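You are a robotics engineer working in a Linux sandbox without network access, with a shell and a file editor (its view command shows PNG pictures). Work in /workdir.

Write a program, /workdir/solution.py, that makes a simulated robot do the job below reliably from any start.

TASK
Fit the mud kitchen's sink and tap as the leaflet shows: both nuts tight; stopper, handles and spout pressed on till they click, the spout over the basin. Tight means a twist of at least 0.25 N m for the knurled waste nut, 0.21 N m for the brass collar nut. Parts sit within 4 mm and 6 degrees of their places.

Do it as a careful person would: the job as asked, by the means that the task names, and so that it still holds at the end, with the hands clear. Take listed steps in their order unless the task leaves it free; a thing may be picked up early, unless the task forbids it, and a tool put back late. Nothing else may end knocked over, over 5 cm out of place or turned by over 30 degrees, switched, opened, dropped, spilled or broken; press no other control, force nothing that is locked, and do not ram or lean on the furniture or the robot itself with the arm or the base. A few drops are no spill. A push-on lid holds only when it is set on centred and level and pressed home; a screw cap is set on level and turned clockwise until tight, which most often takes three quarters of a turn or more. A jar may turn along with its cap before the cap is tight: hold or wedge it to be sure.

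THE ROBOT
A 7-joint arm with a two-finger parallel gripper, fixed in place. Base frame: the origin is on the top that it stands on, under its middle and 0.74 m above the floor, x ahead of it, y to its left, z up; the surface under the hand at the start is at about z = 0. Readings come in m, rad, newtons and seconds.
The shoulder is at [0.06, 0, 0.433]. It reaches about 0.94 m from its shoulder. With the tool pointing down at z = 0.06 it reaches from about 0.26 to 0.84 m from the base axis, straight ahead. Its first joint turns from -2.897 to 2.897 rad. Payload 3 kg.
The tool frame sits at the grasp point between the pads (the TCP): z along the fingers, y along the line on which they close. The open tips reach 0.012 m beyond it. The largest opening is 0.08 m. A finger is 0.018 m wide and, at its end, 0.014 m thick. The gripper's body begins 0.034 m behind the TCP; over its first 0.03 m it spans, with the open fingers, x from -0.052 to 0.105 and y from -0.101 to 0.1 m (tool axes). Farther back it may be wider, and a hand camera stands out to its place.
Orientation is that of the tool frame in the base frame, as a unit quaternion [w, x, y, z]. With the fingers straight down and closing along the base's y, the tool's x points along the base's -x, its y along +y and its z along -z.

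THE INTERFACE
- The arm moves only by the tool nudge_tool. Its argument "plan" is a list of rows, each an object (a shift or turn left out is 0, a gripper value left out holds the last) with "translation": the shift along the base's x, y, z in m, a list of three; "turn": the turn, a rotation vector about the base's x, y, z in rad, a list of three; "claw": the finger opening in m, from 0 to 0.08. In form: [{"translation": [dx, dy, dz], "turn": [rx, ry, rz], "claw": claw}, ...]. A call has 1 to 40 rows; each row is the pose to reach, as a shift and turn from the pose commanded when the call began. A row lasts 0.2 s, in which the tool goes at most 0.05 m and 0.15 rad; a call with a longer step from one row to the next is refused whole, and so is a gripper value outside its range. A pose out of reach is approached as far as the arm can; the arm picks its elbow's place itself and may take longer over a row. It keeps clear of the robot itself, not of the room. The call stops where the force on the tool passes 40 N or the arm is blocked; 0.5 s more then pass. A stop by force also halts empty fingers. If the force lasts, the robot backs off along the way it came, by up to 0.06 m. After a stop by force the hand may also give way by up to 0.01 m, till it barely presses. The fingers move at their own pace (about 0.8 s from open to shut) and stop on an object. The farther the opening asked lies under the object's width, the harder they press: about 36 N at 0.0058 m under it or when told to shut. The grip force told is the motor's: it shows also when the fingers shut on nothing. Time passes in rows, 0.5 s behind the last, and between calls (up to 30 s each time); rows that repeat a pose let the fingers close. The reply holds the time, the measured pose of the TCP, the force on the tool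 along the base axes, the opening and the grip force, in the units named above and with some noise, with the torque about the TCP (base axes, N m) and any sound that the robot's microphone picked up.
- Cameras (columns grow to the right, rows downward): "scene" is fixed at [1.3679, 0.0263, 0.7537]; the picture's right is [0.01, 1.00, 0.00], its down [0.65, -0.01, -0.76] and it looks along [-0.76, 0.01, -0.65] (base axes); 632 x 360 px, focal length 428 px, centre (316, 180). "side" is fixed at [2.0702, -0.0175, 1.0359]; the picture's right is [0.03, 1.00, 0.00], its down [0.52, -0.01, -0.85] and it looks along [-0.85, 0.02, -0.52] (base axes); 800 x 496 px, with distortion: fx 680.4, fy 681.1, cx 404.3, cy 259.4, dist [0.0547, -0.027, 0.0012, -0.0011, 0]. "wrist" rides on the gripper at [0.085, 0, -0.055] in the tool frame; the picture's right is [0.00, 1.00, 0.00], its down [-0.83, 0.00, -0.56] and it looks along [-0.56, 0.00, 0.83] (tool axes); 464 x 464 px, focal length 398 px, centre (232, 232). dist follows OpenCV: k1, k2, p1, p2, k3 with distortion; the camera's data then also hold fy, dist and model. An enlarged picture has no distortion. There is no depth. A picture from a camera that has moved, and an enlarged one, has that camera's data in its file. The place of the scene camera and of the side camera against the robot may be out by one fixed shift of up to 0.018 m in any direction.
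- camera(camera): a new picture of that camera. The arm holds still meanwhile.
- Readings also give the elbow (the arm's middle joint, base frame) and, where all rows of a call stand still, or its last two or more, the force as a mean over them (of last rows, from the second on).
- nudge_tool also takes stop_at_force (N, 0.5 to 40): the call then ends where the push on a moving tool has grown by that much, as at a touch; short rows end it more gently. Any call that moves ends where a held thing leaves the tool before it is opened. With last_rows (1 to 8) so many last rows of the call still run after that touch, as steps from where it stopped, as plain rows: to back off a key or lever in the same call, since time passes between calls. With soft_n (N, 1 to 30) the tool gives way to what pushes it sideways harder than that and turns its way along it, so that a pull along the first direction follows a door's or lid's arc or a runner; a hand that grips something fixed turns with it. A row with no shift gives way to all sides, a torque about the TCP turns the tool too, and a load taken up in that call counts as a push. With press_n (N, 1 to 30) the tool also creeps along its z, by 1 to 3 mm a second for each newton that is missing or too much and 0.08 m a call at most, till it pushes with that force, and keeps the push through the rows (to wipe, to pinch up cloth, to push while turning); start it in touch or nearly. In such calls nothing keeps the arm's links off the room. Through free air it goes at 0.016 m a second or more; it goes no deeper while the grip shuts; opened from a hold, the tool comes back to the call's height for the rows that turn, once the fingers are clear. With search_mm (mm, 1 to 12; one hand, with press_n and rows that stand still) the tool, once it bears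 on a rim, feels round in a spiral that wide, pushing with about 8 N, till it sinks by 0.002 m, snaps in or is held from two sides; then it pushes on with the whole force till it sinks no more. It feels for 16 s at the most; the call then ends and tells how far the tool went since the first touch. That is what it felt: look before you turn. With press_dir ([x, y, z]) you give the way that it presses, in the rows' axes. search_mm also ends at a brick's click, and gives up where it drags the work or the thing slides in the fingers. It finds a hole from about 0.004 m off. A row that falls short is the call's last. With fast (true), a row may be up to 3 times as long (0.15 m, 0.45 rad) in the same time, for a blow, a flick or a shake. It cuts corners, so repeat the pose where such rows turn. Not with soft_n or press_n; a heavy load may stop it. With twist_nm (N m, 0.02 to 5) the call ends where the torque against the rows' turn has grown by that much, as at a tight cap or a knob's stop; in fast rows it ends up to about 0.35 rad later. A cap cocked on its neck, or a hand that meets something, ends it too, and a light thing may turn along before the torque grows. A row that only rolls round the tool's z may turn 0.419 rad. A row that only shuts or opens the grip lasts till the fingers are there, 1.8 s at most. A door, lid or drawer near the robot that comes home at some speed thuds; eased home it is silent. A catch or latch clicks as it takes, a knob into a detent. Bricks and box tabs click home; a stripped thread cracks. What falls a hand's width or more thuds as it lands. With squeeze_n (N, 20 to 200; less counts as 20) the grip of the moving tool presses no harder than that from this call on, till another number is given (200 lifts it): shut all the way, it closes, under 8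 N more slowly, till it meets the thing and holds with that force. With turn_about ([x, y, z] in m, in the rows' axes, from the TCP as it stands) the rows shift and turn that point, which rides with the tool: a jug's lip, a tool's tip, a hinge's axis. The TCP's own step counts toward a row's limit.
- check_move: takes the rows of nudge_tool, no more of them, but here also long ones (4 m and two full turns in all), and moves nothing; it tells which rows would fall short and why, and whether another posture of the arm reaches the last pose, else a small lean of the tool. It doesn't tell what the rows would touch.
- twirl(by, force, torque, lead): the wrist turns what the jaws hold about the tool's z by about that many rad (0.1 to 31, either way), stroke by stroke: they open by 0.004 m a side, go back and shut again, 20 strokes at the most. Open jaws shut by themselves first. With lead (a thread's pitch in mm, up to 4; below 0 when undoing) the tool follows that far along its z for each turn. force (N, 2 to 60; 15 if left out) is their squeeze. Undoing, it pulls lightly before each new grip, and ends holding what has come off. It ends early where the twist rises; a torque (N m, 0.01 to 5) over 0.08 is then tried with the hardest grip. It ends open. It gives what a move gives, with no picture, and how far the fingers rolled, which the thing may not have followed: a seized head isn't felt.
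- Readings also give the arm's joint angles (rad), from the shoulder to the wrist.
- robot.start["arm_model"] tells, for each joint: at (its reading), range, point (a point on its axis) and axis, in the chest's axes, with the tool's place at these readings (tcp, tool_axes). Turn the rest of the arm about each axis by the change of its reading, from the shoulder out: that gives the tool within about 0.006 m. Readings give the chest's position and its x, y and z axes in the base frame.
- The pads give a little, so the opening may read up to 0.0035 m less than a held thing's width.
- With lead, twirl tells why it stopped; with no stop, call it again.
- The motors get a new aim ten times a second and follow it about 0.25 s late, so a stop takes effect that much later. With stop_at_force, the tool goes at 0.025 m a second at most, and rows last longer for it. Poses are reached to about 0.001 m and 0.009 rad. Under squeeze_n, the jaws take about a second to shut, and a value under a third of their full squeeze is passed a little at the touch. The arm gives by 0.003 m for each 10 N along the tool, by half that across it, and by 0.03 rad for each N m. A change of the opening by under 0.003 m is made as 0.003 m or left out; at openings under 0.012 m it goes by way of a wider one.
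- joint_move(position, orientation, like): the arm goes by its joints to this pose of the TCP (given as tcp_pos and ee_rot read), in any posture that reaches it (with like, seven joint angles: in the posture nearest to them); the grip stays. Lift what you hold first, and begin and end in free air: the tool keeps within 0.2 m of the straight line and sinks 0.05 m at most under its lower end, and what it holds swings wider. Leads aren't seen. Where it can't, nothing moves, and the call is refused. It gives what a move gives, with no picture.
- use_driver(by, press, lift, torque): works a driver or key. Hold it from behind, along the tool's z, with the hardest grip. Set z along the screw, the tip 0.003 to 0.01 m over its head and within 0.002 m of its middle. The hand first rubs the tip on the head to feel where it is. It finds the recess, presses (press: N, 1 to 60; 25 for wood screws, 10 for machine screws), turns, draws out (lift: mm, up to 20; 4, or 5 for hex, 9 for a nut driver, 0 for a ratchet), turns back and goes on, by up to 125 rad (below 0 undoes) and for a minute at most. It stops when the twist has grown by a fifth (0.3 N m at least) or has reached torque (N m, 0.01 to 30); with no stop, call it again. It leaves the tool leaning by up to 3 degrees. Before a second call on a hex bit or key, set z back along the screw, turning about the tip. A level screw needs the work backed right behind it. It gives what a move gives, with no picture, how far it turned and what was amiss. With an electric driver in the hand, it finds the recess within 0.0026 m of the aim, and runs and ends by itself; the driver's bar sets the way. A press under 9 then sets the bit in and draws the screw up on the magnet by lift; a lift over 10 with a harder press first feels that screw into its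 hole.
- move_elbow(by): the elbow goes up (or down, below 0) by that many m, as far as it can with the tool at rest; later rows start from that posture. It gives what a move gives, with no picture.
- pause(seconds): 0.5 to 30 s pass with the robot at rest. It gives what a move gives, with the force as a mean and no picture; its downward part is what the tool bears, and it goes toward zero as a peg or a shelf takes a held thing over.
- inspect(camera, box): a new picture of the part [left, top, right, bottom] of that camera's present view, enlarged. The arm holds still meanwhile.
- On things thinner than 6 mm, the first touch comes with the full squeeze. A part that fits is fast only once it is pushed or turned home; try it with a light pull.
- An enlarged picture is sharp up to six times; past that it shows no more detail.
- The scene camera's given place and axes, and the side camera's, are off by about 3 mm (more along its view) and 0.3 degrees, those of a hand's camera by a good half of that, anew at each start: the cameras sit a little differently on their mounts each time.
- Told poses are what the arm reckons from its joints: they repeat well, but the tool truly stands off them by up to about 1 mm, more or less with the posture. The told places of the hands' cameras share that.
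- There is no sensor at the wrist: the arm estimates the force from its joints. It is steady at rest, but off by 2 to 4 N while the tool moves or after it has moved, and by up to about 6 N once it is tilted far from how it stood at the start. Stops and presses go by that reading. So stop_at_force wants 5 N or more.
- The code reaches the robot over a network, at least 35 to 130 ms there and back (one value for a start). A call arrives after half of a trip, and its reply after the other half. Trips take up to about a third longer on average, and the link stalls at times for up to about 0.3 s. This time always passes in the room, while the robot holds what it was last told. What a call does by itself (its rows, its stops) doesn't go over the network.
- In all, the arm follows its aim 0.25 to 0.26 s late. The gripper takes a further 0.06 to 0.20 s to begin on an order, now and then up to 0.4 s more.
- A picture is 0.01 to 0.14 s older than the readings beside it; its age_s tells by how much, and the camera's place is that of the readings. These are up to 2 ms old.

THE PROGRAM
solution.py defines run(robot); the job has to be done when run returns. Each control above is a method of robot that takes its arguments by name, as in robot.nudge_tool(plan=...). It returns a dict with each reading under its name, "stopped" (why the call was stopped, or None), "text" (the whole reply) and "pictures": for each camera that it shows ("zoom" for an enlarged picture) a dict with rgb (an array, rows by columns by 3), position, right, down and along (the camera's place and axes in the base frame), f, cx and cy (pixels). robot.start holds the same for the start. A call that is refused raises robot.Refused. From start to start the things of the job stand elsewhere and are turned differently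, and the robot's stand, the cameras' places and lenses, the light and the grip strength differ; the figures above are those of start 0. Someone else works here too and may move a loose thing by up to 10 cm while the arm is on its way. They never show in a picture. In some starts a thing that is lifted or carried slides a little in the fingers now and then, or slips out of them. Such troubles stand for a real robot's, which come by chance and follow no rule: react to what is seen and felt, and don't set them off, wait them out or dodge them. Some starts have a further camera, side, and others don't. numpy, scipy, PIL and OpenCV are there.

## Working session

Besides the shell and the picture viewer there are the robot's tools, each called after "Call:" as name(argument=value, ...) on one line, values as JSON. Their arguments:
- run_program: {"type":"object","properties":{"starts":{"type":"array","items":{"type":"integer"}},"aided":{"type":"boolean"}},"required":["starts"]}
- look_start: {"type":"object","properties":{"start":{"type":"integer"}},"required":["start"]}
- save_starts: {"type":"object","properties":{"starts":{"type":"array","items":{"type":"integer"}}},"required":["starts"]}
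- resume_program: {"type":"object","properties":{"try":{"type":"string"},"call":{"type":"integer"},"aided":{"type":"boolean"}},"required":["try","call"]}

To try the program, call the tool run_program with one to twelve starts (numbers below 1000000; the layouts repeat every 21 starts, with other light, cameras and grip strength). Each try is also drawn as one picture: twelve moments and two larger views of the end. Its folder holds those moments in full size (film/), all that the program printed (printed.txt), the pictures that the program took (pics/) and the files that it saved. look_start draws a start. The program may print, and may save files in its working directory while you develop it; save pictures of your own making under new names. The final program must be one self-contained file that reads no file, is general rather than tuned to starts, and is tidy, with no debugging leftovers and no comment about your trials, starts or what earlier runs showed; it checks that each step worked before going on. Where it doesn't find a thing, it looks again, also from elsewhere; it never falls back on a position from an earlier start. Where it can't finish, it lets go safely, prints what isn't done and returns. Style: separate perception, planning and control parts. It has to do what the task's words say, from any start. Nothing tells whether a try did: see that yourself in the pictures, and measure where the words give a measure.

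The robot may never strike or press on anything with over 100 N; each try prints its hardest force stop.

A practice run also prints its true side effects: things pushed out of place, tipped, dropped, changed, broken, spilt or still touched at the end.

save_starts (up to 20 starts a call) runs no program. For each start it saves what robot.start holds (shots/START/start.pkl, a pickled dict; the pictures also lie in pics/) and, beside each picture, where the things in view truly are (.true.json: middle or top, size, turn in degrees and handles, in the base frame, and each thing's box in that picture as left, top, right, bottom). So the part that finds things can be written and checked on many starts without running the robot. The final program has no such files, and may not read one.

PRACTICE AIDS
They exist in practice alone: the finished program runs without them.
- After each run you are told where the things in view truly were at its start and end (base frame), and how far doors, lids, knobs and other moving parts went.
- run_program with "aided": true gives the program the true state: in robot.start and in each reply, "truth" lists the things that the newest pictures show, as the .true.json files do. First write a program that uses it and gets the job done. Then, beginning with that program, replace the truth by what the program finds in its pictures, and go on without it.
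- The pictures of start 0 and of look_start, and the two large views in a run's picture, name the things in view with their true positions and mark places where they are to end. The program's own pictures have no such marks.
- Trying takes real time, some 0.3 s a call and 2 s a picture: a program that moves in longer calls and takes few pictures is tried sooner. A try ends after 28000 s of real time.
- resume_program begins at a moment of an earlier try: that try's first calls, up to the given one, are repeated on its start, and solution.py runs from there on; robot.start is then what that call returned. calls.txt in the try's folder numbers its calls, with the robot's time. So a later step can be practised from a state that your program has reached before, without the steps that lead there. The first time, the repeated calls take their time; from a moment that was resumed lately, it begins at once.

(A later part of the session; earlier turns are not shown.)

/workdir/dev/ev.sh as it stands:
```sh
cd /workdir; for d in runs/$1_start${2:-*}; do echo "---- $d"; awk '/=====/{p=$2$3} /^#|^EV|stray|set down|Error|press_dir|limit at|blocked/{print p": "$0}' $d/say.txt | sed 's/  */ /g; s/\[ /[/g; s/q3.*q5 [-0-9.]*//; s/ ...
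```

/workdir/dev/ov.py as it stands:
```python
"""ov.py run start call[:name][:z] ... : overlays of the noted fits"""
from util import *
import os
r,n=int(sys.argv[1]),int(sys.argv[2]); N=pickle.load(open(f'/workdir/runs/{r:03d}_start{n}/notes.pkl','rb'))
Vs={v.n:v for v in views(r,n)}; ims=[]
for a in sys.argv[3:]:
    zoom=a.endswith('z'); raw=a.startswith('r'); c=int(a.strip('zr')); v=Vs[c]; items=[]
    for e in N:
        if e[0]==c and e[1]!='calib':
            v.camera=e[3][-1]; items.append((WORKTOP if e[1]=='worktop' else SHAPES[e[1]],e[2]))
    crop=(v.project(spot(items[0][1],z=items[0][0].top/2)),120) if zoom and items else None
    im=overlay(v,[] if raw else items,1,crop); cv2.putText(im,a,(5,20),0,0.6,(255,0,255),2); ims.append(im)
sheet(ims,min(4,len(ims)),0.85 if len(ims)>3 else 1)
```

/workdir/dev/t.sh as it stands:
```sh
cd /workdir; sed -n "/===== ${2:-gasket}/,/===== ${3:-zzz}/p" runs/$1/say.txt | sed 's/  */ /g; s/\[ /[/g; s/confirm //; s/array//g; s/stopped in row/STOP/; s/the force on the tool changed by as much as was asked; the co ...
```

Call:
run_program(starts=[10,11,16,7,14,3,0,4,5,9,12,13], aided=true)

```text
start 10: the program ran to its end; ended at 1098 s after 517 calls; force stops 0; side effects: none; picture: runs/055_start10/film.png
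truly, at the start (base frame, m): small steel basin middle [0.784, 0.43, 0.031], turned -172.0 degrees; red waste seal middle [0.698, 0.221, 0.018], turned -173.0 degrees; black tap gasket middle [0.23, 0.203, 0.023], turned -141.0 degrees; chrome tap bridge middle [0.145, 0.397, 0.01], turned -164.0 degrees; knurled waste nut middle [0.796, 0.211, 0.009], turned 169.0 degrees; black sink stopper middle [0.784, 0.272, 0.015], turned -180.0 degrees; brass collar nut middle [0.222, 0.553, 0.007], turned -161.0 degrees; red tap handle middle [0.143, 0.522, 0.013], turned 146.0 degrees; blue tap handle middle [0.011, 0.445, 0.013], turned 167.0 degrees; swan neck spout middle [0.215, 0.128, 0.069], turned 129.0 degrees
truly, at the end (base frame, m): small steel basin middle [0.449, 0.435, 0.067], turned -166.0 degrees; red waste seal middle [0.45, 0.434, 0.041], turned -174.0 degrees; black tap gasket middle [0.45, 0.298, 0.097], turned -180.0 degrees; chrome tap bridge middle [0.451, 0.297, 0.109], turned 180.0 degrees; knurled waste nut middle [0.45, 0.434, 0.052], turned 149.0 degrees; black sink stopper middle [0.45, 0.434, 0.069], turned 180.0 degrees; brass collar nut middle [0.45, 0.298, 0.126], turned 175.0 degrees; red tap handle middle [0.508, 0.298, 0.135], turned 90.0 degrees; blue tap handle middle [0.392, 0.298, 0.135], turned 90.0 degrees; swan neck spout middle [0.449, 0.339, 0.193], turned -179.0 degrees; tap parts board middle [0.228, 0.174, 0.015], turned -141.0 degrees

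start 11: the program ran to its end; ended at 1002 s after 481 calls; force stops 1, the hardest at 42 N; side effects: none; picture: runs/055_start11/film.png
truly, at the start (base frame, m): small steel basin middle [0.741, 0.462, 0.031], turned 179.0 degrees; red waste seal middle [0.742, 0.318, 0.018], turned -175.0 degrees; black tap gasket middle [0.138, 0.319, 0.023], turned -178.0 degrees; chrome tap bridge middle [0.086, 0.395, 0.01], turned -173.0 degrees; knurled waste nut middle [0.783, 0.197, 0.009], turned -164.0 degrees; black sink stopper middle [0.856, 0.213, 0.015], turned 179.0 degrees; brass collar nut middle [0.194, 0.553, 0.007], turned -161.0 degrees; red tap handle middle [0.117, 0.476, 0.013], turned 164.0 degrees; blue tap handle middle [-0.01, 0.475, 0.013], turned 176.0 degrees; swan neck spout middle [0.081, 0.268, 0.069], turned 92.0 degrees; tap parts board middle [0.119, 0.298, 0.015], turned -178.0 degrees
truly, at the end (base frame, m): small steel basin middle [0.452, 0.434, 0.067], turned 136.0 degrees; red waste seal middle [0.45, 0.434, 0.041], turned 175.0 degrees; black tap gasket middle [0.45, 0.298, 0.097], turned 180.0 degrees; chrome tap bridge middle [0.45, 0.299, 0.109], turned 180.0 degrees; knurled waste nut middle [0.45, 0.434, 0.052], turned -108.0 degrees; black sink stopper middle [0.45, 0.434, 0.069], turned 68.0 degrees; brass collar nut middle [0.45, 0.298, 0.126], turned 178.0 degrees; red tap handle middle [0.508, 0.298, 0.135], turned 90.0 degrees; blue tap handle middle [0.392, 0.298, 0.135], turned 89.0 degrees; swan neck spout middle [0.45, 0.339, 0.193], turned 180.0 degrees; leaflet middle [0.415, 0.078, 0.133], turned 177.0 degrees; tap parts board middle [0.119, 0.297, 0.015], turned -178.0 degrees

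start 16: the program ran to its end; ended at 986 s after 447 calls; force stops 1, the hardest at 40 N; side effects: none; picture: runs/055_start16/film.png
truly, at the start (base frame, m): small steel basin middle [0.436, -0.708, 0.031], turned 102.0 degrees; red waste seal middle [0.276, -0.613, 0.018], turned 86.0 degrees; black tap gasket middle [0.321, -0.051, 0.023], turned 95.0 degrees; chrome tap bridge middle [0.436, 0.002, 0.01], turned 90.0 degrees; knurled waste nut middle [0.201, -0.628, 0.009], turned 79.0 degrees; black sink stopper middle [0.202, -0.727, 0.015], turned 84.0 degrees; brass collar nut middle [0.521, -0.098, 0.007], turned 125.0 degrees; red tap handle middle [0.535, -0.028, 0.013], turned 68.0 degrees; blue tap handle middle [0.505, 0.102, 0.013], turned 120.0 degrees; swan neck spout middle [0.267, 0.003, 0.069], turned 5.0 degrees
truly, at the end (base frame, m): small steel basin middle [0.433, -0.349, 0.067], turned 68.0 degrees; red waste seal middle [0.434, -0.35, 0.041], turned 75.0 degrees; black tap gasket middle [0.298, -0.351, 0.097], turned 90.0 degrees; chrome tap bridge middle [0.298, -0.35, 0.109], turned 90.0 degrees; knurled waste nut middle [0.434, -0.35, 0.052], turned 142.0 degrees; black sink stopper middle [0.434, -0.35, 0.069], turned 129.0 degrees; brass collar nut middle [0.298, -0.35, 0.126], turned 101.0 degrees; red tap handle middle [0.298, -0.408, 0.135], turned 0.0 degrees; blue tap handle middle [0.298, -0.292, 0.135], turned 0.0 degrees; swan neck spout middle [0.339, -0.349, 0.193], turned 91.0 degrees; leaflet middle [0.025, -0.44, 0.133], turned 84.0 degrees; tap parts board middle [0.298, -0.033, 0.015], turned 95.0 degrees

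start 7: the program ran to its end; ended at 1087 s after 501 calls; force stops 1, the hardest at 40 N; side effects: none; picture: runs/055_start7/film.png
truly, at the start (base frame, m): small steel basin middle [0.793, -0.162, 0.031], turned 151.0 degrees; red waste seal middle [0.646, -0.245, 0.018], turned 130.0 degrees; black tap gasket middle [0.271, 0.175, 0.023], turned 134.0 degrees; chrome tap bridge middle [0.32, 0.258, 0.01], turned 119.0 degrees; knurled waste nut middle [0.621, -0.359, 0.009], turned 146.0 degrees; black sink stopper middle [0.672, -0.403, 0.015], turned 102.0 degrees; brass collar nut middle [0.422, 0.297, 0.007], turned 152.0 degrees; red tap handle middle [0.371, 0.336, 0.013], turned 115.0 degrees; blue tap handle middle [0.268, 0.398, 0.013], turned 157.0 degrees; swan neck spout middle [0.195, 0.183, 0.069], turned 44.0 degrees; tap parts board middle [0.242, 0.175, 0.015], turned 134.0 degrees
truly, at the end (base frame, m): small steel basin middle [0.555, 0.061, 0.067], turned -140.0 degrees; red waste seal middle [0.554, 0.06, 0.041], turned 163.0 degrees; black tap gasket middle [0.459, -0.037, 0.097], turned 135.0 degrees; chrome tap bridge middle [0.458, -0.036, 0.109], turned 135.0 degrees; knurled waste nut middle [0.554, 0.06, 0.052], turned -127.0 degrees; black sink stopper middle [0.554, 0.06, 0.069], turned 172.0 degrees; brass collar nut middle [0.458, -0.037, 0.126], turned 159.0 degrees; red tap handle middle [0.499, -0.078, 0.135], turned 45.0 degrees; blue tap handle middle [0.417, 0.004, 0.135], turned 135.0 degrees; swan neck spout middle [0.487, -0.007, 0.193], turned 135.0 degrees; leaflet middle [0.33, -0.236, 0.133], turned 120.0 degrees; tap parts board middle [0.242, 0.174, 0.015], turned 135.0 degrees

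start 14: the program ran to its end; ended at 1040 s after 461 calls; force stops 0; side effects: none; picture: runs/055_start14/film.png
truly, at the start (base frame, m): small steel basin middle [0.792, 0.426, 0.031], turned 180.0 degrees; red waste seal middle [0.697, 0.281, 0.018], turned 176.0 degrees; black tap gasket middle [0.099, 0.305, 0.023], turned 179.0 degrees; chrome tap bridge middle [0.149, 0.411, 0.01], turned 170.0 degrees; knurled waste nut middle [0.778, 0.197, 0.009], turned 151.0 degrees; black sink stopper middle [0.781, 0.283, 0.015], turned -146.0 degrees; brass collar nut middle [0.232, 0.503, 0.007], turned 172.0 degrees; red tap handle middle [0.158, 0.511, 0.013], turned 151.0 degrees; blue tap handle middle [0.059, 0.489, 0.013], turned -160.0 degrees; swan neck spout middle [0.039, 0.257, 0.069], turned 89.0 degrees; leaflet middle [0.447, 0.048, 0.133], turned -170.0 degrees
truly, at the end (base frame, m): small steel basin middle [0.451, 0.432, 0.067], turned -157.0 degrees; red waste seal middle [0.45, 0.434, 0.041], turned -137.0 degrees; black tap gasket middle [0.451, 0.298, 0.097], turned -180.0 degrees; chrome tap bridge middle [0.45, 0.298, 0.109], turned -180.0 degrees; knurled waste nut middle [0.45, 0.434, 0.052], turned 168.0 degrees; black sink stopper middle [0.45, 0.434, 0.069], turned -169.0 degrees; brass collar nut middle [0.45, 0.298, 0.126], turned 135.0 degrees; red tap handle middle [0.508, 0.298, 0.135], turned 90.0 degrees; blue tap handle middle [0.392, 0.298, 0.135], turned 180.0 degrees; swan neck spout middle [0.45, 0.339, 0.193], turned 180.0 degrees; leaflet middle [0.447, 0.048, 0.133], turned -170.0 degrees

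start 3: the program ran to its end; ended at 1004 s after 467 calls; force stops 0; side effects: none; picture: runs/055_start3/film.png
truly, at the start (base frame, m): small steel basin middle [0.859, -0.238, 0.031], turned 123.0 degrees; red waste seal middle [0.679, -0.317, 0.018], turned 125.0 degrees; black tap gasket middle [0.302, 0.146, 0.023], turned 140.0 degrees; chrome tap bridge middle [0.407, 0.187, 0.01], turned 141.0 degrees; knurled waste nut middle [0.608, -0.372, 0.009], turned 102.0 degrees; black sink stopper middle [0.795, -0.41, 0.015], turned 138.0 degrees; brass collar nut middle [0.53, 0.168, 0.007], turned 125.0 degrees; red tap handle middle [0.461, 0.255, 0.013], turned 99.0 degrees; blue tap handle middle [0.399, 0.343, 0.013], turned 159.0 degrees; swan neck spout middle [0.225, 0.146, 0.069], turned 50.0 degrees; tap parts board middle [0.273, 0.143, 0.015], turned 140.0 degrees
truly, at the end (base frame, m): small steel basin middle [0.626, -0.01, 0.067], turned -173.0 degrees; red waste seal middle [0.625, -0.011, 0.041], turned 175.0 degrees; black tap gasket middle [0.529, -0.107, 0.097], turned 135.0 degrees; chrome tap bridge middle [0.529, -0.107, 0.109], turned 135.0 degrees; knurled waste nut middle [0.625, -0.011, 0.052], turned 173.0 degrees; black sink stopper middle [0.625, -0.011, 0.069], turned 72.0 degrees; brass collar nut middle [0.529, -0.107, 0.126], turned 60.0 degrees; red tap handle middle [0.57, -0.148, 0.135], turned 45.0 degrees; blue tap handle middle [0.488, -0.066, 0.135], turned 135.0 degrees; swan neck spout middle [0.558, -0.078, 0.193], turned 135.0 degrees; leaflet middle [0.33, -0.246, 0.133], turned 150.0 degrees

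start 0: the program ran to its end; ended at 946 s after 428 calls; force stops 0; side effects: none; picture: runs/055_start0/film.png
truly, at the start (base frame, m): small steel basin middle [0.781, -0.14, 0.031], turned 110.0 degrees; red waste seal middle [0.585, -0.215, 0.018], turned 102.0 degrees; black tap gasket middle [0.225, 0.234, 0.023], turned 144.0 degrees; chrome tap bridge middle [0.345, 0.259, 0.01], turned 130.0 degrees; knurled waste nut middle [0.656, -0.338, 0.009], turned 125.0 degrees; black sink stopper middle [0.641, -0.425, 0.015], turned 119.0 degrees; brass collar nut middle [0.462, 0.253, 0.007], turned 104.0 degrees; red tap handle middle [0.438, 0.324, 0.013], turned 130.0 degrees; blue tap handle middle [0.285, 0.379, 0.013], turned 152.0 degrees; swan neck spout middle [0.149, 0.23, 0.069], turned 54.0 degrees; tap parts board middle [0.197, 0.229, 0.015], turned 144.0 degrees
truly, at the end (base frame, m): small steel basin middle [0.556, 0.06, 0.067], turned 157.0 degrees; red waste seal middle [0.554, 0.059, 0.041], turned 103.0 degrees; black tap gasket middle [0.458, -0.037, 0.097], turned 135.0 degrees; chrome tap bridge middle [0.458, -0.036, 0.109], turned 135.0 degrees; knurled waste nut middle [0.554, 0.059, 0.052], turned 132.0 degrees; black sink stopper middle [0.554, 0.059, 0.069], turned -151.0 degrees; brass collar nut middle [0.458, -0.037, 0.126], turned 92.0 degrees; red tap handle middle [0.499, -0.078, 0.135], turned 45.0 degrees; blue tap handle middle [0.417, 0.004, 0.135], turned 45.0 degrees; swan neck spout middle [0.488, -0.008, 0.193], turned 135.0 degrees; leaflet middle [0.343, -0.255, 0.133], turned 146.0 degrees

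start 4: the program ran to its end; ended at 674 s after 324 calls; force stops 5, the hardest at 49 N; side effects: none; picture: runs/055_start4/film.png
truly, at the start (base frame, m): small steel basin middle [0.441, -0.761, 0.031], turned 92.0 degrees; red waste seal middle [0.284, -0.643, 0.018], turned 115.0 degrees; black tap gasket middle [0.294, -0.072, 0.023], turned 87.0 degrees; chrome tap bridge middle [0.42, -0.143, 0.01], turned 96.0 degrees; knurled waste nut middle [0.175, -0.677, 0.009], turned 97.0 degrees; black sink stopper middle [0.262, -0.725, 0.015], turned 89.0 degrees; brass collar nut middle [0.555, -0.215, 0.007], turned 95.0 degrees; red tap handle middle [0.505, -0.084, 0.013], turned 67.0 degrees; blue tap handle middle [0.483, -0.008, 0.013], turned 82.0 degrees; swan neck spout middle [0.249, -0.01, 0.069], turned -3.0 degrees; leaflet middle [0.074, -0.39, 0.133], turned 91.0 degrees
truly, at the end (base frame, m): small steel basin middle [0.435, -0.4, 0.067], turned 111.0 degrees; red waste seal middle [0.434, -0.4, 0.041], turned 138.0 degrees; black tap gasket middle [0.296, -0.403, 0.142], turned 92.0 degrees; chrome tap bridge middle [0.42, -0.143, 0.01], turned 96.0 degrees; knurled waste nut middle [0.434, -0.4, 0.052], turned 103.0 degrees; black sink stopper middle [0.434, -0.4, 0.069], turned 89.0 degrees; brass collar nut middle [0.555, -0.215, 0.007], turned 95.0 degrees; red tap handle middle [0.505, -0.084, 0.013], turned 67.0 degrees; blue tap handle middle [0.483, -0.008, 0.013], turned 82.0 degrees; swan neck spout middle [0.249, -0.01, 0.069], turned -3.0 degrees; leaflet middle [0.074, -0.39, 0.133], turned 91.0 degrees; ribbed seal rest middle [0.284, -0.643, 0.008], turned 115.0 degrees; tap parts board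 middle [0.274, -0.05, 0.015], turned 87.0 degrees

start 5: the program ran to its end; ended at 1006 s after 445 calls; force stops 0; side effects: none; picture: runs/055_start5/film.png
truly, at the start (base frame, m): small steel basin middle [0.809, -0.123, 0.031], turned 140.0 degrees; red waste seal middle [0.63, -0.234, 0.018], turned 142.0 degrees; black tap gasket middle [0.276, 0.191, 0.023], turned 137.0 degrees; chrome tap bridge middle [0.348, 0.246, 0.01], turned 128.0 degrees; knurled waste nut middle [0.611, -0.369, 0.009], turned 125.0 degrees; black sink stopper middle [0.834, -0.338, 0.015], turned 131.0 degrees; brass collar nut middle [0.51, 0.267, 0.007], turned 162.0 degrees; red tap handle middle [0.419, 0.359, 0.013], turned 107.0 degrees; blue tap handle middle [0.321, 0.379, 0.013], turned 179.0 degrees; swan neck spout middle [0.2, 0.195, 0.069], turned 47.0 degrees; tap parts board middle [0.247, 0.189, 0.015], turned 137.0 degrees
truly, at the end (base frame, m): small steel basin middle [0.554, 0.06, 0.067], turned -170.0 degrees; red waste seal middle [0.554, 0.06, 0.041], turned 162.0 degrees; black tap gasket middle [0.459, -0.037, 0.097], turned 135.0 degrees; chrome tap bridge middle [0.458, -0.037, 0.109], turned 135.0 degrees; knurled waste nut middle [0.554, 0.06, 0.052], turned -161.0 degrees; black sink stopper middle [0.554, 0.06, 0.069], turned -47.0 degrees; brass collar nut middle [0.458, -0.037, 0.126], turned 138.0 degrees; red tap handle middle [0.499, -0.078, 0.135], turned 46.0 degrees; blue tap handle middle [0.417, 0.004, 0.135], turned 135.0 degrees; swan neck spout middle [0.487, -0.007, 0.193], turned 135.0 degrees; leaflet middle [0.305, -0.238, 0.133], turned 144.0 degrees; tap parts board middle [0.247, 0.189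, 0.015], turned 137.0 degrees

start 9: the program ran to its end; ended at 930 s after 421 calls; force stops 0; side effects: none; picture: runs/055_start9/film.png
truly, at the start (base frame, m): small steel basin middle [0.455, -0.648, 0.031], turned 69.0 degrees; red waste seal middle [0.278, -0.625, 0.018], turned 85.0 degrees; black tap gasket middle [0.3, -0.027, 0.023], turned 74.0 degrees; chrome tap bridge middle [0.414, -0.081, 0.01], turned 79.0 degrees; knurled waste nut middle [0.245, -0.708, 0.009], turned 86.0 degrees; black sink stopper middle [0.301, -0.777, 0.015], turned 90.0 degrees; brass collar nut middle [0.528, -0.109, 0.007], turned 110.0 degrees; red tap handle middle [0.512, -0.027, 0.013], turned 64.0 degrees; blue tap handle middle [0.445, 0.057, 0.013], turned 149.0 degrees; swan neck spout middle [0.269, 0.044, 0.069], turned -16.0 degrees; leaflet middle [0.06, -0.384, 0.133], turned 77.0 degrees; ribbed seal rest middle [0.278, -0.625, 0.008], turned 85.0 degrees
truly, at the end (base frame, m): small steel basin middle [0.435, -0.349, 0.067], turned 112.0 degrees; red waste seal middle [0.434, -0.35, 0.041], turned 75.0 degrees; black tap gasket middle [0.298, -0.351, 0.097], turned -90.0 degrees; chrome tap bridge middle [0.298, -0.35, 0.109], turned 90.0 degrees; knurled waste nut middle [0.434, -0.35, 0.052], turned 69.0 degrees; black sink stopper middle [0.434, -0.35, 0.069], turned -22.0 degrees; brass collar nut middle [0.298, -0.35, 0.126], turned 111.0 degrees; red tap handle middle [0.298, -0.408, 0.135], turned 0.0 degrees; blue tap handle middle [0.298, -0.292, 0.135], turned 90.0 degrees; swan neck spout middle [0.339, -0.35, 0.193], turned 90.0 degrees; leaflet middle [0.06, -0.384, 0.133], turned 77.0 degrees

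start 12: the program ran to its end; ended at 925 s after 436 calls; force stops 0; side effects: none; picture: runs/055_start12/film.png
truly, at the start (base frame, m): small steel basin middle [0.767, 0.463, 0.031], turned 166.0 degrees; red waste seal middle [0.661, 0.203, 0.018], turned 179.0 degrees; black tap gasket middle [0.096, 0.305, 0.023], turned 176.0 degrees; chrome tap bridge middle [0.095, 0.399, 0.01], turned -175.0 degrees; knurled waste nut middle [0.794, 0.271, 0.009], turned 157.0 degrees; black sink stopper middle [0.802, 0.164, 0.015], turned -173.0 degrees; brass collar nut middle [0.196, 0.556, 0.007], turned -150.0 degrees; red tap handle middle [0.22, 0.472, 0.013], turned 146.0 degrees; blue tap handle middle [0.011, 0.513, 0.013], turned -134.0 degrees; swan neck spout middle [0.034, 0.26, 0.069], turned 86.0 degrees; leaflet middle [0.415, 0.017, 0.133], turned -174.0 degrees; ribbed seal rest middle [0.661, 0.203, 0.008], turned 179.0 degrees
truly, at the end (base frame, m): small steel basin middle [0.451, 0.433, 0.067], turned -125.0 degrees; red waste seal middle [0.45, 0.434, 0.041], turned -179.0 degrees; black tap gasket middle [0.45, 0.298, 0.097], turned 180.0 degrees; chrome tap bridge middle [0.451, 0.299, 0.109], turned -180.0 degrees; knurled waste nut middle [0.45, 0.434, 0.052], turned -161.0 degrees; black sink stopper middle [0.45, 0.434, 0.069], turned -83.0 degrees; brass collar nut middle [0.45, 0.298, 0.126], turned -164.0 degrees; red tap handle middle [0.508, 0.298, 0.135], turned 90.0 degrees; blue tap handle middle [0.392, 0.298, 0.135], turned 180.0 degrees; swan neck spout middle [0.45, 0.339, 0.193], turned -180.0 degrees; leaflet middle [0.415, 0.017, 0.133], turned -174.0 degrees

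start 13: the program ran to its end; ended at 925 s after 429 calls; force stops 0; side effects: none; picture: runs/055_start13/film.png
truly, at the start (base frame, m): small steel basin middle [0.745, 0.461, 0.031], turned 158.0 degrees; red waste seal middle [0.689, 0.212, 0.018], turned -148.0 degrees; black tap gasket middle [0.158, 0.32, 0.023], turned 172.0 degrees; chrome tap bridge middle [0.127, 0.412, 0.01], turned -179.0 degrees; knurled waste nut middle [0.785, 0.189, 0.009], turned 162.0 degrees; black sink stopper middle [0.853, 0.192, 0.015], turned -176.0 degrees; brass collar nut middle [0.231, 0.472, 0.007], turned -160.0 degrees; red tap handle middle [0.144, 0.521, 0.013], turned 178.0 degrees; blue tap handle middle [0.071, 0.52, 0.013], turned -144.0 degrees; swan neck spout middle [0.092, 0.28, 0.069], turned 82.0 degrees; tap parts board middle [0.135, 0.302, 0.015], turned 172.0 degrees
truly, at the end (base frame, m): small steel basin middle [0.449, 0.432, 0.067], turned -155.0 degrees; red waste seal middle [0.45, 0.434, 0.041], turned -160.0 degrees; black tap gasket middle [0.45, 0.298, 0.097], turned -180.0 degrees; chrome tap bridge middle [0.449, 0.299, 0.109], turned -180.0 degrees; knurled waste nut middle [0.45, 0.434, 0.052], turned -102.0 degrees; black sink stopper middle [0.45, 0.434, 0.069], turned 93.0 degrees; brass collar nut middle [0.45, 0.298, 0.126], turned -156.0 degrees; red tap handle middle [0.508, 0.298, 0.135], turned -180.0 degrees; blue tap handle middle [0.392, 0.298, 0.135], turned 180.0 degrees; swan neck spout middle [0.45, 0.339, 0.193], turned -179.0 degrees; leaflet middle [0.381, 0.052, 0.133], turned 177.0 degrees; tap parts board middle [0.135, 0.302, 0.015], turned 172.0 degrees
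```

```bash
cd /workdir; sh dev/ev.sh 055 | cut -c1-170; sh dev/t.sh 055_start4 gasket | head -120
```

```text
---- runs/055_start0
---- runs/055_start10
seal: * 83 stray seal 0.89 mid [698.5 220.2 17.9] tilt 177 true [698.0, 221.0, 18.0] tilt 0
seal: * 113 stray seal 0.88 mid [701.6 218. 18.3] tilt 177 true [701.0, 218.0, 18.0] tilt 0
gasket: # no way is free
spout: # the spout does not go onto its seat
spout: 448 nudge 4 {'press_n': 10, 'search_mm': 5, 'press_dir': [0, 0, -1]} t947 [450.8 347.9 241.1] F [1.7, 0.0, 3.4] w 0.015  the tool went since th
spout: # the spout does not go onto its seat
spout: * 454 set down spout 0.8499 0.7016 [0.196 0.523 0.008 1. ]
spout: # the spout cannot be brought to its seat in this grip
spout: * 470 stray spout 0.66 mid [150.3 587.9 10.5] tilt 92 true [148.0, 586.0, 10.0] tilt 93
---- runs/055_start11
wastenut: # the waste nut is no longer where it was
wastenut: * 113 stray waste nut 0.82 mid [699.5 174.8 9.6] tilt 2 true [699.0, 175.0, 9.0] tilt 0
wastenut: 137 twirl 0 {'by': 3, 'force': 15, 'torque': 0.35, 'lead': 1.5} t261 [451.7 435.5 63.2] F [-1.2, -1.6, 1.9] w 0.0442  stopped:  limit at 42 
wastenut: * 137 screwed waste nut 42.3578  limit at 42 N 
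wastenut: # the waste nut is not tight
---- runs/055_start12
---- runs/055_start13
---- runs/055_start14
basin: # the basin has moved in the fingers
basin: # the basin has moved in the fingers
basin: * 60 set down basin 0.0749 0.2526 [0.79 0.422 0.005 1. ]
basin: # the basin cannot be brought to its seat in this grip
basin: * 75 stray basin 0.93 mid [790.3 417.2 30.4] tilt 1 true [790.0, 417.0, 31.0] tilt 0
---- runs/055_start16
basin: # the basin is no longer where it was
basin: * 51 stray basin 0.90 mid [415.2 -658.6 30.3] tilt 1 true [415.0, -658.0, 31.0] tilt 0
wastenut: 136 twirl 0 {'by': 25, 'force': 15, 'torque': 0.35, 'lead': 0.05} t285 [433.2 -350.7 63.8] F [1.0, -1.0, -1.0] w 0.0692  stopped:  limit at 
wastenut: * 136 screwed waste nut 42.722  limit at 40 N 
wastenut: # the waste nut is not tight
---- runs/055_start3
---- runs/055_start4
basin: # the basin is no longer where it was
basin: * 53 stray basin 0.91 mid [359. -798.8 30.8] tilt 1 true [360.0, -799.0, 31.0] tilt 0
wastenut: 135 twirl 0 {'by': 3, 'force': 15, 'torque': 0.35, 'lead': 1.5} t266 [432.8 -399.2 63.1] F [2.1, 0.0, 0.3] w 0.0673  stopped:  limit at 48 N
wastenut: * 135 screwed waste nut 42.0709  limit at 48 N 
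wastenut: # the waste nut is not tight
gasket: # the gasket sticks on the stems
gasket: # the gasket sticks on the stems
gasket: 276 nudge 40 t575 [297.1 -400.7 143.3] F [2.1, -0.2, -2.6] w 0.0374  row 4:  limit at 49 N 
gasket: # a move was stopped: row 4:  limit at 49 N 
gasket: # there is no room to set the gasket down
gasket: 283 nudge 23 t588 [296.5 -400.7 144.8] F [1.2, 1.4, -0.6] w 0.0374  row 3:  limit at 49 N 
gasket: # a move was stopped: row 3:  limit at 49 N 
gasket: 287 joint 0 t594 [296.3 -400.8 145.8] F [0.8, -0.6, -2.6] w 0.0374  stopped:  limit at 48 N 
gasket: # a move was stopped:  limit at 48 N 
gasket: # there is no room to set the gasket down
gasket: # there is no room to set the gasket down
gasket: # there is no room to set the gasket down
gasket: # there is no room to set the gasket down
gasket: # there is no room to set the gasket down
gasket: # there is no room to set the gasket down
gasket: # there is no room to set the gasket down
gasket: 312 nudge 24 t647 [295.9 -400.5 148.7] F [1.1, 2.9, 1.0] w 0.0374  row 3:  limit at 48 N 
gasket: # a move was stopped: row 3:  limit at 48 N 
gasket: # there is no room to set the gasket down
gasket: # there is no room to set the gasket down
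gasket: # the gasket could not be fitted; not done: gasket, bridge, collar nut, red handle, blue handle, spout
gasket: # there is no room to set the gasket down
gasket: * 322 set down gasket 0.2551 0.0465 [0.296 -0.403 0.141 1. ]
---- runs/055_start5
stopper: 148 nudge 4 {'press_n': 10, 'search_mm': 3.0, 'press_dir': [0, 0, -1]} t379 [553.1 59.1 86.5] F [1.4, -1.9, 2.3] w 0.0146  the tool went sinc
---- runs/055_start7
wastenut: 115 twirl 0 {'by': 25, 'force': 15, 'torque': 0.35, 'lead': 0.05} t257 [554.7 59.1 64.5] F [0.4, -1.0, -1.2] w 0.0694  stopped:  limit at 40
wastenut: * 115 screwed waste nut 43.8112  limit at 40 N 
wastenut: # the waste nut is not tight
stopper: # a move was stopped: row 5: the held thing left the tool
stopper: * 163 stray stopper 0.76 mid [672.5 -402.8 13.9] tilt 0 true [672.0, -403.0, 15.0] tilt 0
bridge: # a move was stopped: row 6: the held thing left the tool
bridge: * 323 stray bridge 0.87 mid [319.5 256.5 10.3] tilt 180 true [319.0, 256.0, 10.0] tilt 0
bluehandle: 451 nudge 4 {'press_n': 10, 'search_mm': 3.0, 'press_dir': [0, 0, -1]} t994 [417. 4.3 143.3] F [-0.4, -0.3, 0.8] w 0.0322  the tool went s
---- runs/055_start9
===== gasket
 193 4 t478 [421.8 -377.2 171. ] F [0.5, 0.6, -0.3] w 0.0559 
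 194 11 t481 [292.1 -157.7 123.7] F [1.3, -0.2, -1.0] w 0.0559 
 195 4 t482 [289.7 -156.7 78.5] F [2.0, 1.6, -1.0] w 0.0559 
* 197 gasket sup 0.84 col 0.91 [292. -71.3 20. ] d [1.9 2.3 0. ] r [0. 0. -0.004]
 198 3 t486 [288.4 -143.4 62.6] F [2.7, 0.7, 0.0] w 0.0559 
 199 8 {'saf': 10} t488 [289.4 -121.2 29.5] F [1.4, 1.9, 0.1] w 0.0559 
* 201 gasket sup 0.78 col 0.97 [292.1 -71.5 20. ] d [-0.1 -0.1 0. ] r [0. 0. -0.]
 202 4 t491 [289.5 -121.2 29.5] F [1.1, 1.8, 0.4] w 0.0374 
 203 6 t493 [289.5 -121.6 69.5] F [1.0, 1.6, 0.0] w 0.0374 
* 205 gasket sup 0.85 col 0.94 [291.4 -71.1 59.4] d [0.6 0.5 -0.4] r [0.01 0.013 -0.01 ]
 206 18 t500 [297.7 -451.3 203.8] F [0.7, 1.6, 0.2] w 0.0374 
 207 2 t501 [297.6 -451.3 175.4] F [1.8, 1.9, 0.0] w 0.0374 
* 209 gasket sup 0.87 col 0.88 [296.6 -400.7 166.5] d [-0. -0. 0.2] r [-0.009 -0.009 0.002]
 210 2 {'saf': 7} t504 [298.5 -450.9 168.8] F [1.3, 1.5, -1.0] w 0.0374 
 211 2 {'saf': 7} t505 [297.7 -450.5 161.5] F [0.6, 0.7, 0.8] w 0.0374 
 212 2 {'saf': 7} t506 [298.6 -451. 154.4] F [-0.2, 2.7, 0.5] w 0.0374 
 213 2 {'saf': 7} t507 [298.3 -451.1 147.8] F [0.9, 0.9, -2.4] w 0.0374 
 214 1 {'saf': 7} t508 [298.4 -450.9 145.4] F [1.9, 1.3, -0.8] w 0.0374 
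 215 5 {'saf': 7} t509 [297.5 -450.7 142.2] F [1.5, 0.4, -0.2] w 0.0374  STOP 4: 
* 215 set on gasket 132.7605 [0.332 0.368 0.76 ]
 216 4 t511 [297.5 -450.7 142.2] F [2.2, 0.2, -0.5] w 0.0562 
 217 10 {'saf': 15} t514 [297.6 -480.1 183.3] F [1.9, 2.7, 0.0] w 0.0562 
 218 9 t516 [296.7 -407.6 196.5] F [0.3, 0.4, 0.6] w 0.0562 
 219 1 t517 [297. -399.7 199.1] F [1.1, -0.3, -0.3] w 0.0562 
* 221 gasket sup 0.92 col 0.82 [297.4 -400.4 133.1] d [-0.1 -0.9 0.3] r [-0.006 -0.003 0.004]
 222 2 t520 [297.7 -400.4 179.3] F [-0.1, 0.5, 0.7] w 0.0562 
 223 8 {'saf': 10} t522 [297.8 -399.8 139.2] F [0.5, 0.5, 0.0] w 0.0562 
* 225 gasket sup 0.87 col 0.88 [297.3 -400.1 133.1] d [0.3 0. -0.1] r [-0.002 -0.004 0. ]
 226 4 t526 [297.9 -399.8 139.3] F [0.6, -0.1, -0.1] w 0.037 
 227 1 {'saf': 15} t526 [297.9 -399.7 139.3] F [1.0, 2.9, -0.1] w 0.037 
 228 1 {'saf': 28} t527 [297.9 -399.7 139.3] F [0.0, 4.7, 5.1] w 0.037 
 229 1 {'saf': 28} t528 [297.8 -399.8 139.2] F [2.1, 7.5, 9.9] w 0.037 
 230 1 {'saf': 28} t529 [297.6 -400.2 138.5] F [1.4, 8.1, 12.5] w 0.037 
 231 1 {'saf': 28} t530 [297.5 -400.4 137.4] F [0.2, 8.4, 14.0] w 0.037 
 232 1 {'saf': 28} t530 [297.6 -400.4 135.3] F [0.1, 6.3, 15.2] w 0.037 
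 233 1 {'saf': 28} t531 [297.5 -400.7 133.2] F [-0.3, 7.0, 17.0] w 0.037 
 234 1 {'saf': 28} t532 [297.5 -400.7 131.7] F [1.2, 6.5, 16.7] w 0.037 
 235 1 {'saf': 28} t533 [297.4 -400.4 130. ] F [1.0, 7.4, 16.1] w 0.037 
 236 1 {'saf': 28} t534 [297.4 -400.5 127.4] F [1.0, 8.2, 15.6] w 0.037 
 237 1 {'saf': 28} t534 [297.4 -400.5 127.1] F [-1.1, 7.0, 20.4] w 0.037 
 238 1 {'saf': 28} t535 [297.4 -400.4 127.1] F [-2.1, 8.6, 24.9] w 0.037 
 239 1 {'saf': 28} t536 [297.4 -400.3 126.9] F [-0.3, 9.4, 30.4] w 0.037 
* 239 pushed 120.5698
* 241 gasket sup 0.89 col 0.93 [296.3 -400.5 120.4] d [0.1 0.6 -0. ] r [0. -0.006 -0.002]
# the gasket sticks on the stems; trying again
 242 2 t539 [297.5 -400.1 126.3] F [0.8, 6.6, 19.4] w 0.037 
 243 2 t540 [297.5 -400. 126.2] F [2.0, 0.7, 10.9] w 0.037 
 244 2 t541 [297.5 -400. 126.2] F [2.5, -0.1, 8.6] w 0.037 
 245 9 {'saf': 28} t544 [296. -397.6 163.2] F [1.1, 1.2, 1.0] w 0.037 
* 247 gasket sup 0.81 col 0.93 [294.8 -397.9 157. ] d [-0. 0.1 0.2] r [0. 0.004 0. ]
 248 1 t546 [297.8 -400.6 171.5] F [0.6, 0.8, 0.1] w 0.037 
* 250 gasket sup 0.80 col 0.94 [296.6 -401. 165.4] d [0. -0. -0.] r [-0. 0.001 0.001]
 251 2 {'saf': 7} t549 [297.9 -400.5 164.7] F [1.5, 0.7, -0.9] w 0.037 
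 252 2 {'saf': 7} t550 [298.7 -399.9 157.7] F [1.5, 0.0, -0.9] w 0.037 
 253 2 {'saf': 7} t551 [298.1 -400.7 151.2] F [1.7, 1.2, -0.5] w 0.037 
 254 2 {'saf': 7} t552 [297.8 -399.8 143.8] F [0.9, 0.4, -0.1] w 0.037 
 255 1 {'saf': 7} t553 [297.9 -400. 142.6] F [1.3, 1.2, 0.5] w 0.037 
 256 5 {'saf': 7} t554 [298.2 -400.3 139.3] F [0.8, 1.5, 0.8] w 0.037  STOP 4: 
* 256 set on gasket 133.1508 [-0.052 -0.144 1.151]
 257 1 {'saf': 28} t556 [298.2 -400.2 139.2] F [-0.1, 2.8, 5.9] w 0.037 
 258 1 {'saf': 28} t556 [298.2 -400.2 139.2] F [-0.9, 4.8, 11.4] w 0.037 
 259 1 {'saf': 28} t557 [298.3 -400.2 138.7] F [-1.7, 6.1, 14.8] w 0.037 
 260 1 {'saf': 28} t558 [298.1 -400. 137.3] F [-2.0, 6.7, 15.4] w 0.037 
 261 1 {'saf': 28} t559 [298.3 -400.1 134.3] F [-2.0, 5.0, 15.6] w 0.037 
 262 1 {'saf': 28} t560 [298.1 -400.4 132.3] F [-0.8, 6.6, 14.7] w 0.037 
 263 1 {'saf': 28} t560 [297.9 -400.3 130.6] F [-2.4, 5.5, 15.2] w 0.037 
 264 1 {'saf': 28} t561 [298.3 -400.2 129. ] F [-2.1, 6.1, 15.7] w 0.037 
 265 1 {'saf': 28} t562 [298.1 -400.2 127. ] F [-2.6, 6.0, 16.4] w 0.037 
 266 1 {'saf': 28} t563 [298.2 -400.2 126.8] F [-1.7, 6.2, 18.3] w 0.037 
 267 1 {'saf': 28} t564 [298.2 -400.1 126.7] F [-1.0, 6.9, 23.2] w 0.037 
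 268 1 {'saf': 28} t564 [298.2 -400.1 126.6] F [-1.4, 12.0, 29.2] w 0.037 
 269 1 {'saf': 28} t565 [298.3 -400.1 126.4] F [-2.4, 13.6, 34.6] w 0.037 
* 269 pushed 120.2535
* 271 gasket sup 0.85 col 0.95 [297.2 -400.5 120.1] d [-0.1 -0.2 -0.2] r [0.001 0.004 -0.001]
# the gasket sticks on the stems; trying again
 272 2 t568 [297.9 -399.8 119.1] F [1.2, -1.5, 5.1] w 0.037 
 273 9 {'saf': 28} t570 [297.3 -401. 143.3] F [0.8, -1.5, -0.9] w 0.0374  STOP 9: 
* 275 gasket sup 0.57 col 0.76 [296.9 -401.6 136.9] d [-0.2 -0.7 0. ] r [-0.031 -0.279 0.021]
 276 40 t575 [297.1 -400.7 143.3] F [2.1, -0.2, -2.6] w 0.0374  STOP 4: the force on the tool passed its limit at 49 N 
# a move was stopped: STOP 4: the force on the tool passed its limit at 49 N 
 277 9 {'saf': 28} t576 [296.6 -401.3 143.9] F [2.1, 1.0, 0.8] w 0.0374  STOP 4: 
* 279 gasket sup 0.60 col 0.77 [294.8 -401.7 137.2] d [-0. 1.4 -0.3] r [0.003 0.006 -0.024]
# there is no room to set the gasket down; trying again
 280 9 {'saf': 28} t583 [296.5 -401.2 144.4] F [1.4, 1.9, 0.6] w 0.0374  STOP 4: 
* 282 gasket sup 0.54 col 0.74 [295. -401.7 137.8] d [-0. -0.3 -0.2] r [0.033 -0.005 0.001]
 283 23 t588 [296.5 -400.7 144.8] F [1.2, 1.4, -0.6] w 0.0374  STOP 3: the force on the tool passed its limit at 49 N 
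# a move was stopped: STOP 3: the force on the tool passed its limit at 49 N 
 284 9 {'saf': 28} t589 [296.3 -400.9 145.5] F [0.2, 1.7, 1.4] w 0.0374  STOP 4: 
* 286 gasket sup 0.43 col 0.80 [295.2 -402.1 138.6] d [-0.9 -0.3 -0. ] r [-0.05 0.025 0.014]
 287 joint 0 t594 [296.3 -400.8 145.8] F [0.8, -0.6, -2.6] w 0.0374  stopped: the force on the tool passed its limit at 48 N 
# a move was stopped: the force on the tool passed its limit at 48 N 
 288 9 {'saf': 28} t595 [296.2 -400.8 145.9] F [0.1, 1.1, -0.1] w 0.0374  STOP 4: 
* 290 gasket sup 0.76 col 0.85 [294.9 -401.4 137.5] d [0.4 0.1 -1.6] r [0.001 -0.037 -0.003]
# there is no room to set the gasket down; trying again
 291 9 {'saf': 28} t602 [296. -400.9 146.1] F [0.5, 1.0, 1.4] w 0.0374  STOP 4: 
* 293 gasket sup 0.57 col 0.75 [294.5 -401.8 138.6] d [-0. 0.1 0.9] r [-0. 0.018 -0.002]
# there is no room to set the gasket down; trying again
 294 9 {'saf': 28} t609 [296. -400.9 146.3] F [0.5, 1.2, 1.0] w 0.0374  STOP 4: 
* 296 gasket sup 0.74 col 0.81 [294.7 -401.8 137.7] d [-0.4 -0.1 -1.1] r [0.003 -0.017 0.003]
# there is no room to set the gasket down; trying again
 297 9 {'saf': 28} t616 [295.9 -400.9 146.5] F [0.9, 0.6, 0.2] w 0.0374  STOP 4: 
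* 299 gasket sup 0.58 col 0.76 [294.4 -401.8 139. ] d [0.4 0.1 1.1] r [0.056 0.017 -0.011]
# there is no room to set the gasket down; trying again
 300 9 {'saf': 28} t623 [295.9 -400.9 146.6] F [0.9, 0.4, -0.2] w 0.0374  STOP 4: 
* 302 gasket sup 0.80 col 0.79 [294.5 -401.4 138.3] d [0.2 -0.2 -0.9] r [-0.058 -0.018 0.01 ]
# there is no room to set the gasket down; trying again
 303 9 {'saf': 28} t629 [295.9 -400.9 146.9] F [0.6, 1.1, 1.1] w 0.0374  STOP 4: 
* 305 gasket sup 0.82 col 0.79 [294.5 -401.4 138.6] d [-0. -0. -0.] r [0. 0. -0.]
# there is no room to set the gasket down; trying again
 306 9 {'saf': 28} t636 [295.8 -400.9 147. ] F [0.5, 1.2, 1.3] w 0.0374  STOP 4: 
* 308 gasket sup 0.77 col 0.78 [294.4 -401.5 138.6] d [-0.1 0. -0. ] r [0. -0. 0.]
# there is no room to set the gasket down; trying again
 309 9 {'saf': 28} t642 [295.8 -400.9 147.1] F [1.0, 1.1, 0.5] w 0.0374  STOP 4: 
* 311 gasket sup 0.58 col 0.76 [293.9 -401.9 139.9] d [-0.1 0.5 1.2] r [0.017 0.024 -0.012]
 312 24 t647 [295.9 -400.5 148.7] F [1.1, 2.9, 1.0] w 0.0374  STOP 3: the force on the tool passed its limit at 48 N 
# a move was stopped: STOP 3: the force on the tool passed its limit at 48 N 
 313 9 {'saf': 28} t649 [295.8 -400.6 149.1] F [0.5, 1.9, -0.5] w 0.0374  STOP 4: 
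* 315 gasket sup 0.52 col 0.77 [296. -402.4 141.3] d [-1. -2.1 -0.2] r [-0.004 0.028 0.04 ]
# there is no room to set the gasket down; trying again
```

```bash
cd /workdir; for s in 11 16 4 7 0 3 9; do echo "--- $s"; sh dev/t.sh 055_start$s "waste nut" stopper | sed -n '/set on/,/screwed/p' | head -14; done
```

```text
--- 11
* 135 set on waste nut 50.8593 [-0.024 0.468 -0.141]
 136 20 {'saf': np.float64(26.399371603651865)} t259 [450.7 434.3 67.9] F [-6.2, -4.8, 22.1] w 0.044 
 137 twirl 0 {'by': 3, 'force': 15, 'torque': 0.35, 'lead': 1.5} t261 [451.7 435.5 63.2] F [-1.2, -1.6, 1.9] w 0.0442  stopped: the force on
* 137 screwed waste nut 42.3578 the force on the tool passed its limit at 42 N 
--- 16
* 130 set on waste nut 51.9214 [-0.187 0.154 0.921]
 131 20 {'saf': np.float64(25.60496558318547)} t237 [433.9 -352.1 69. ] F [0.2, -0.5, 0.1] w 0.0451  STOP 20: 
 132 5 t238 [434. -352.1 68.9] F [-4.1, 0.1, 7.7] w 0.0451 
 133 1 t239 [434. -352.1 68.9] F [-4.9, 0.9, 10.0] w 0.0451 
 134 twirl 0 {'by': 3, 'force': 15, 'torque': 0.35, 'lead': 1.5} t248 [435.3 -349.2 63.8] F [-0.3, -0.6, -0.4] w 0.0683  fingers rolled: 3.0
 135 1 t248 [435.5 -348.8 65.1] F [-0.3, -0.8, -0.5] w 0.0683 
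 136 twirl 0 {'by': 25, 'force': 15, 'torque': 0.35, 'lead': 0.05} t285 [433.2 -350.7 63.8] F [1.0, -1.0, -1.0] w 0.0692  stopped: the force
* 136 screwed waste nut 42.722 the force on the tool passed its limit at 40 N 
--- 4
* 133 set on waste nut 50.8724 [0.142 0.267 -0.128]
 134 20 {'saf': np.float64(25.494176401185253)} t259 [433.4 -400.4 65.7] F [-1.6, 2.8, 18.0] w 0.044 
 135 twirl 0 {'by': 3, 'force': 15, 'torque': 0.35, 'lead': 1.5} t266 [432.8 -399.2 63.1] F [2.1, 0.0, 0.3] w 0.0673  stopped: the force on 
* 135 screwed waste nut 42.0709 the force on the tool passed its limit at 48 N 
--- 7
* 111 set on waste nut 49.9019 [0.247 -0.244 -1.098]
 112 20 {'saf': np.float64(26.600401195586848)} t200 [555.8 59.5 65.8] F [-6.0, 0.4, 19.0] w 0.0451 
 113 twirl 0 {'by': 3, 'force': 15, 'torque': 0.35, 'lead': 1.5} t222 [554.8 59.1 64.7] F [0.2, -0.4, 0.6] w 0.0794  fingers rolled: 3.002 s
 114 1 t223 [554.8 59.1 64.6] F [0.2, -0.5, 0.7] w 0.0794 
 115 twirl 0 {'by': 25, 'force': 15, 'torque': 0.35, 'lead': 0.05} t257 [554.7 59.1 64.5] F [0.4, -1.0, -1.2] w 0.0694  stopped: the force o
* 115 screwed waste nut 43.8112 the force on the tool passed its limit at 40 N 
--- 0
* 112 set on waste nut 50.5088 [0.71 0.318 -0.491]
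 113 20 {'saf': np.float64(24.399278946558507)} t199 [555.4 60. 67.2] F [-4.6, 1.7, 21.8] w 0.0442 
 114 twirl 0 {'by': 3, 'force': 15, 'torque': 0.35, 'lead': 1.5} t218 [554.3 59.7 64.3] F [1.2, -0.2, 0.8] w 0.0675  fingers rolled: 3.002 s
 115 1 t219 [554.3 59.9 65.4] F [1.6, -0.4, 0.7] w 0.0675 
 116 twirl 0 {'by': 25, 'force': 15, 'torque': 0.35, 'lead': 0.05} t280 [554.7 59.8 63.2] F [1.7, -0.9, 1.1] w 0.08  fingers rolled: 14.661 
 117 1 t281 [555.1 59.3 65.4] F [0.8, 0.2, 0.0] w 0.08 
 118 twirl 0 {'by': 25, 'force': 15, 'torque': 0.35, 'lead': 0.05} t306 [554.6 59.6 64.8] F [1.0, -0.3, 0.0] w 0.0672  fingers rolled: 1.1 s
* 118 screwed waste nut 43.1097 the twist at the wrist rose to the torque asked for
--- 3
* 112 set on waste nut 48.9969 [-0.007 0.102 -2.003]
 113 4 t206 [624.9 -11.1 70.9] F [-0.3, 0.2, 1.5] w 0.0619 
 114 11 {'saf': 15} t209 [626.2 -1.5 120.2] F [-0.2, -0.9, -0.3] w 0.0619 
 115 3 t211 [624.2 -10.6 130.1] F [-0.9, -1.6, 0.6] w 0.0619 
* 117 waste nut sup 0.89 col 0.97 [624.8 -11. 49.8] d [-0.2 -0.1 0.8] r [-0.003 -0.015 0. ]
 118 2 t214 [623.8 -12.4 110.6] F [-0.2, -1.3, 0.7] w 0.0619 
 119 9 {'saf': 10} t216 [624.3 -11.5 70.4] F [-0.7, -0.4, 0.5] w 0.0619 
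* 121 waste nut sup 0.88 col 0.98 [624.8 -11.1 49.5] d [-0.1 -0. -0.3] r [0.004 -0.004 -0. ]
 122 4 t220 [624.4 -11.6 70.4] F [-0.8, -0.8, 0.8] w 0.0448 
 123 1 {'saf': 15} t220 [624.7 -10.9 71.1] F [-0.1, -1.4, 1.2] w 0.0448 
 124 20 {'saf': np.float64(24.817925402189157)} t224 [625.3 -11.1 69.2] F [-0.4, -0.8, 1.1] w 0.0448  STOP 16: 
 125 4 t226 [625.3 -11.1 69.2] F [-3.8, -0.7, 8.3] w 0.0448 
 126 twirl 0 {'by': 3, 'force': 15, 'torque': 0.35, 'lead': 1.5} t234 [624.9 -10.4 68.7] F [-0.9, -1.1, 0.1] w 0.0684  fingers rolled: 3.002
 127 twirl 0 {'by': 25, 'force': 15, 'torque': 0.35, 'lead': 0.7539822368615503} t311 [624.8 -10.4 65.7] F [-0.8, -0.7, -0.3] w 0.0692  fing
--- 9
* 112 set on waste nut 47.8486 [0.158 -0.105 -3.151]
 113 20 {'saf': np.float64(25.601647819159947)} t206 [434.3 -349.4 65.7] F [0.0, -0.5, 1.4] w 0.0452  STOP 19: 
 114 4 t208 [434.3 -349.5 65.6] F [-2.5, 1.7, 9.4] w 0.0452 
 115 twirl 0 {'by': 3, 'force': 15, 'torque': 0.35, 'lead': 1.5} t216 [433.8 -349.9 62.7] F [-1.2, 0.5, 3.7] w 0.0684  fingers rolled: 3.002
 116 1 t217 [433.7 -350. 63.7] F [0.0, -0.1, 0.3] w 0.0684 
 117 twirl 0 {'by': 25, 'force': 15, 'torque': 0.35, 'lead': 0.05} t292 [434.1 -349.9 63.1] F [-0.5, -0.6, 1.0] w 0.0693  fingers rolled: 15
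* 117 screwed waste nut 42.1475 the twist at the wrist rose to the torque asked for
```

```bash
cd /workdir/dev; python ov.py 55 4 241z 271z 275z; echo
```

```text
(no output)
```

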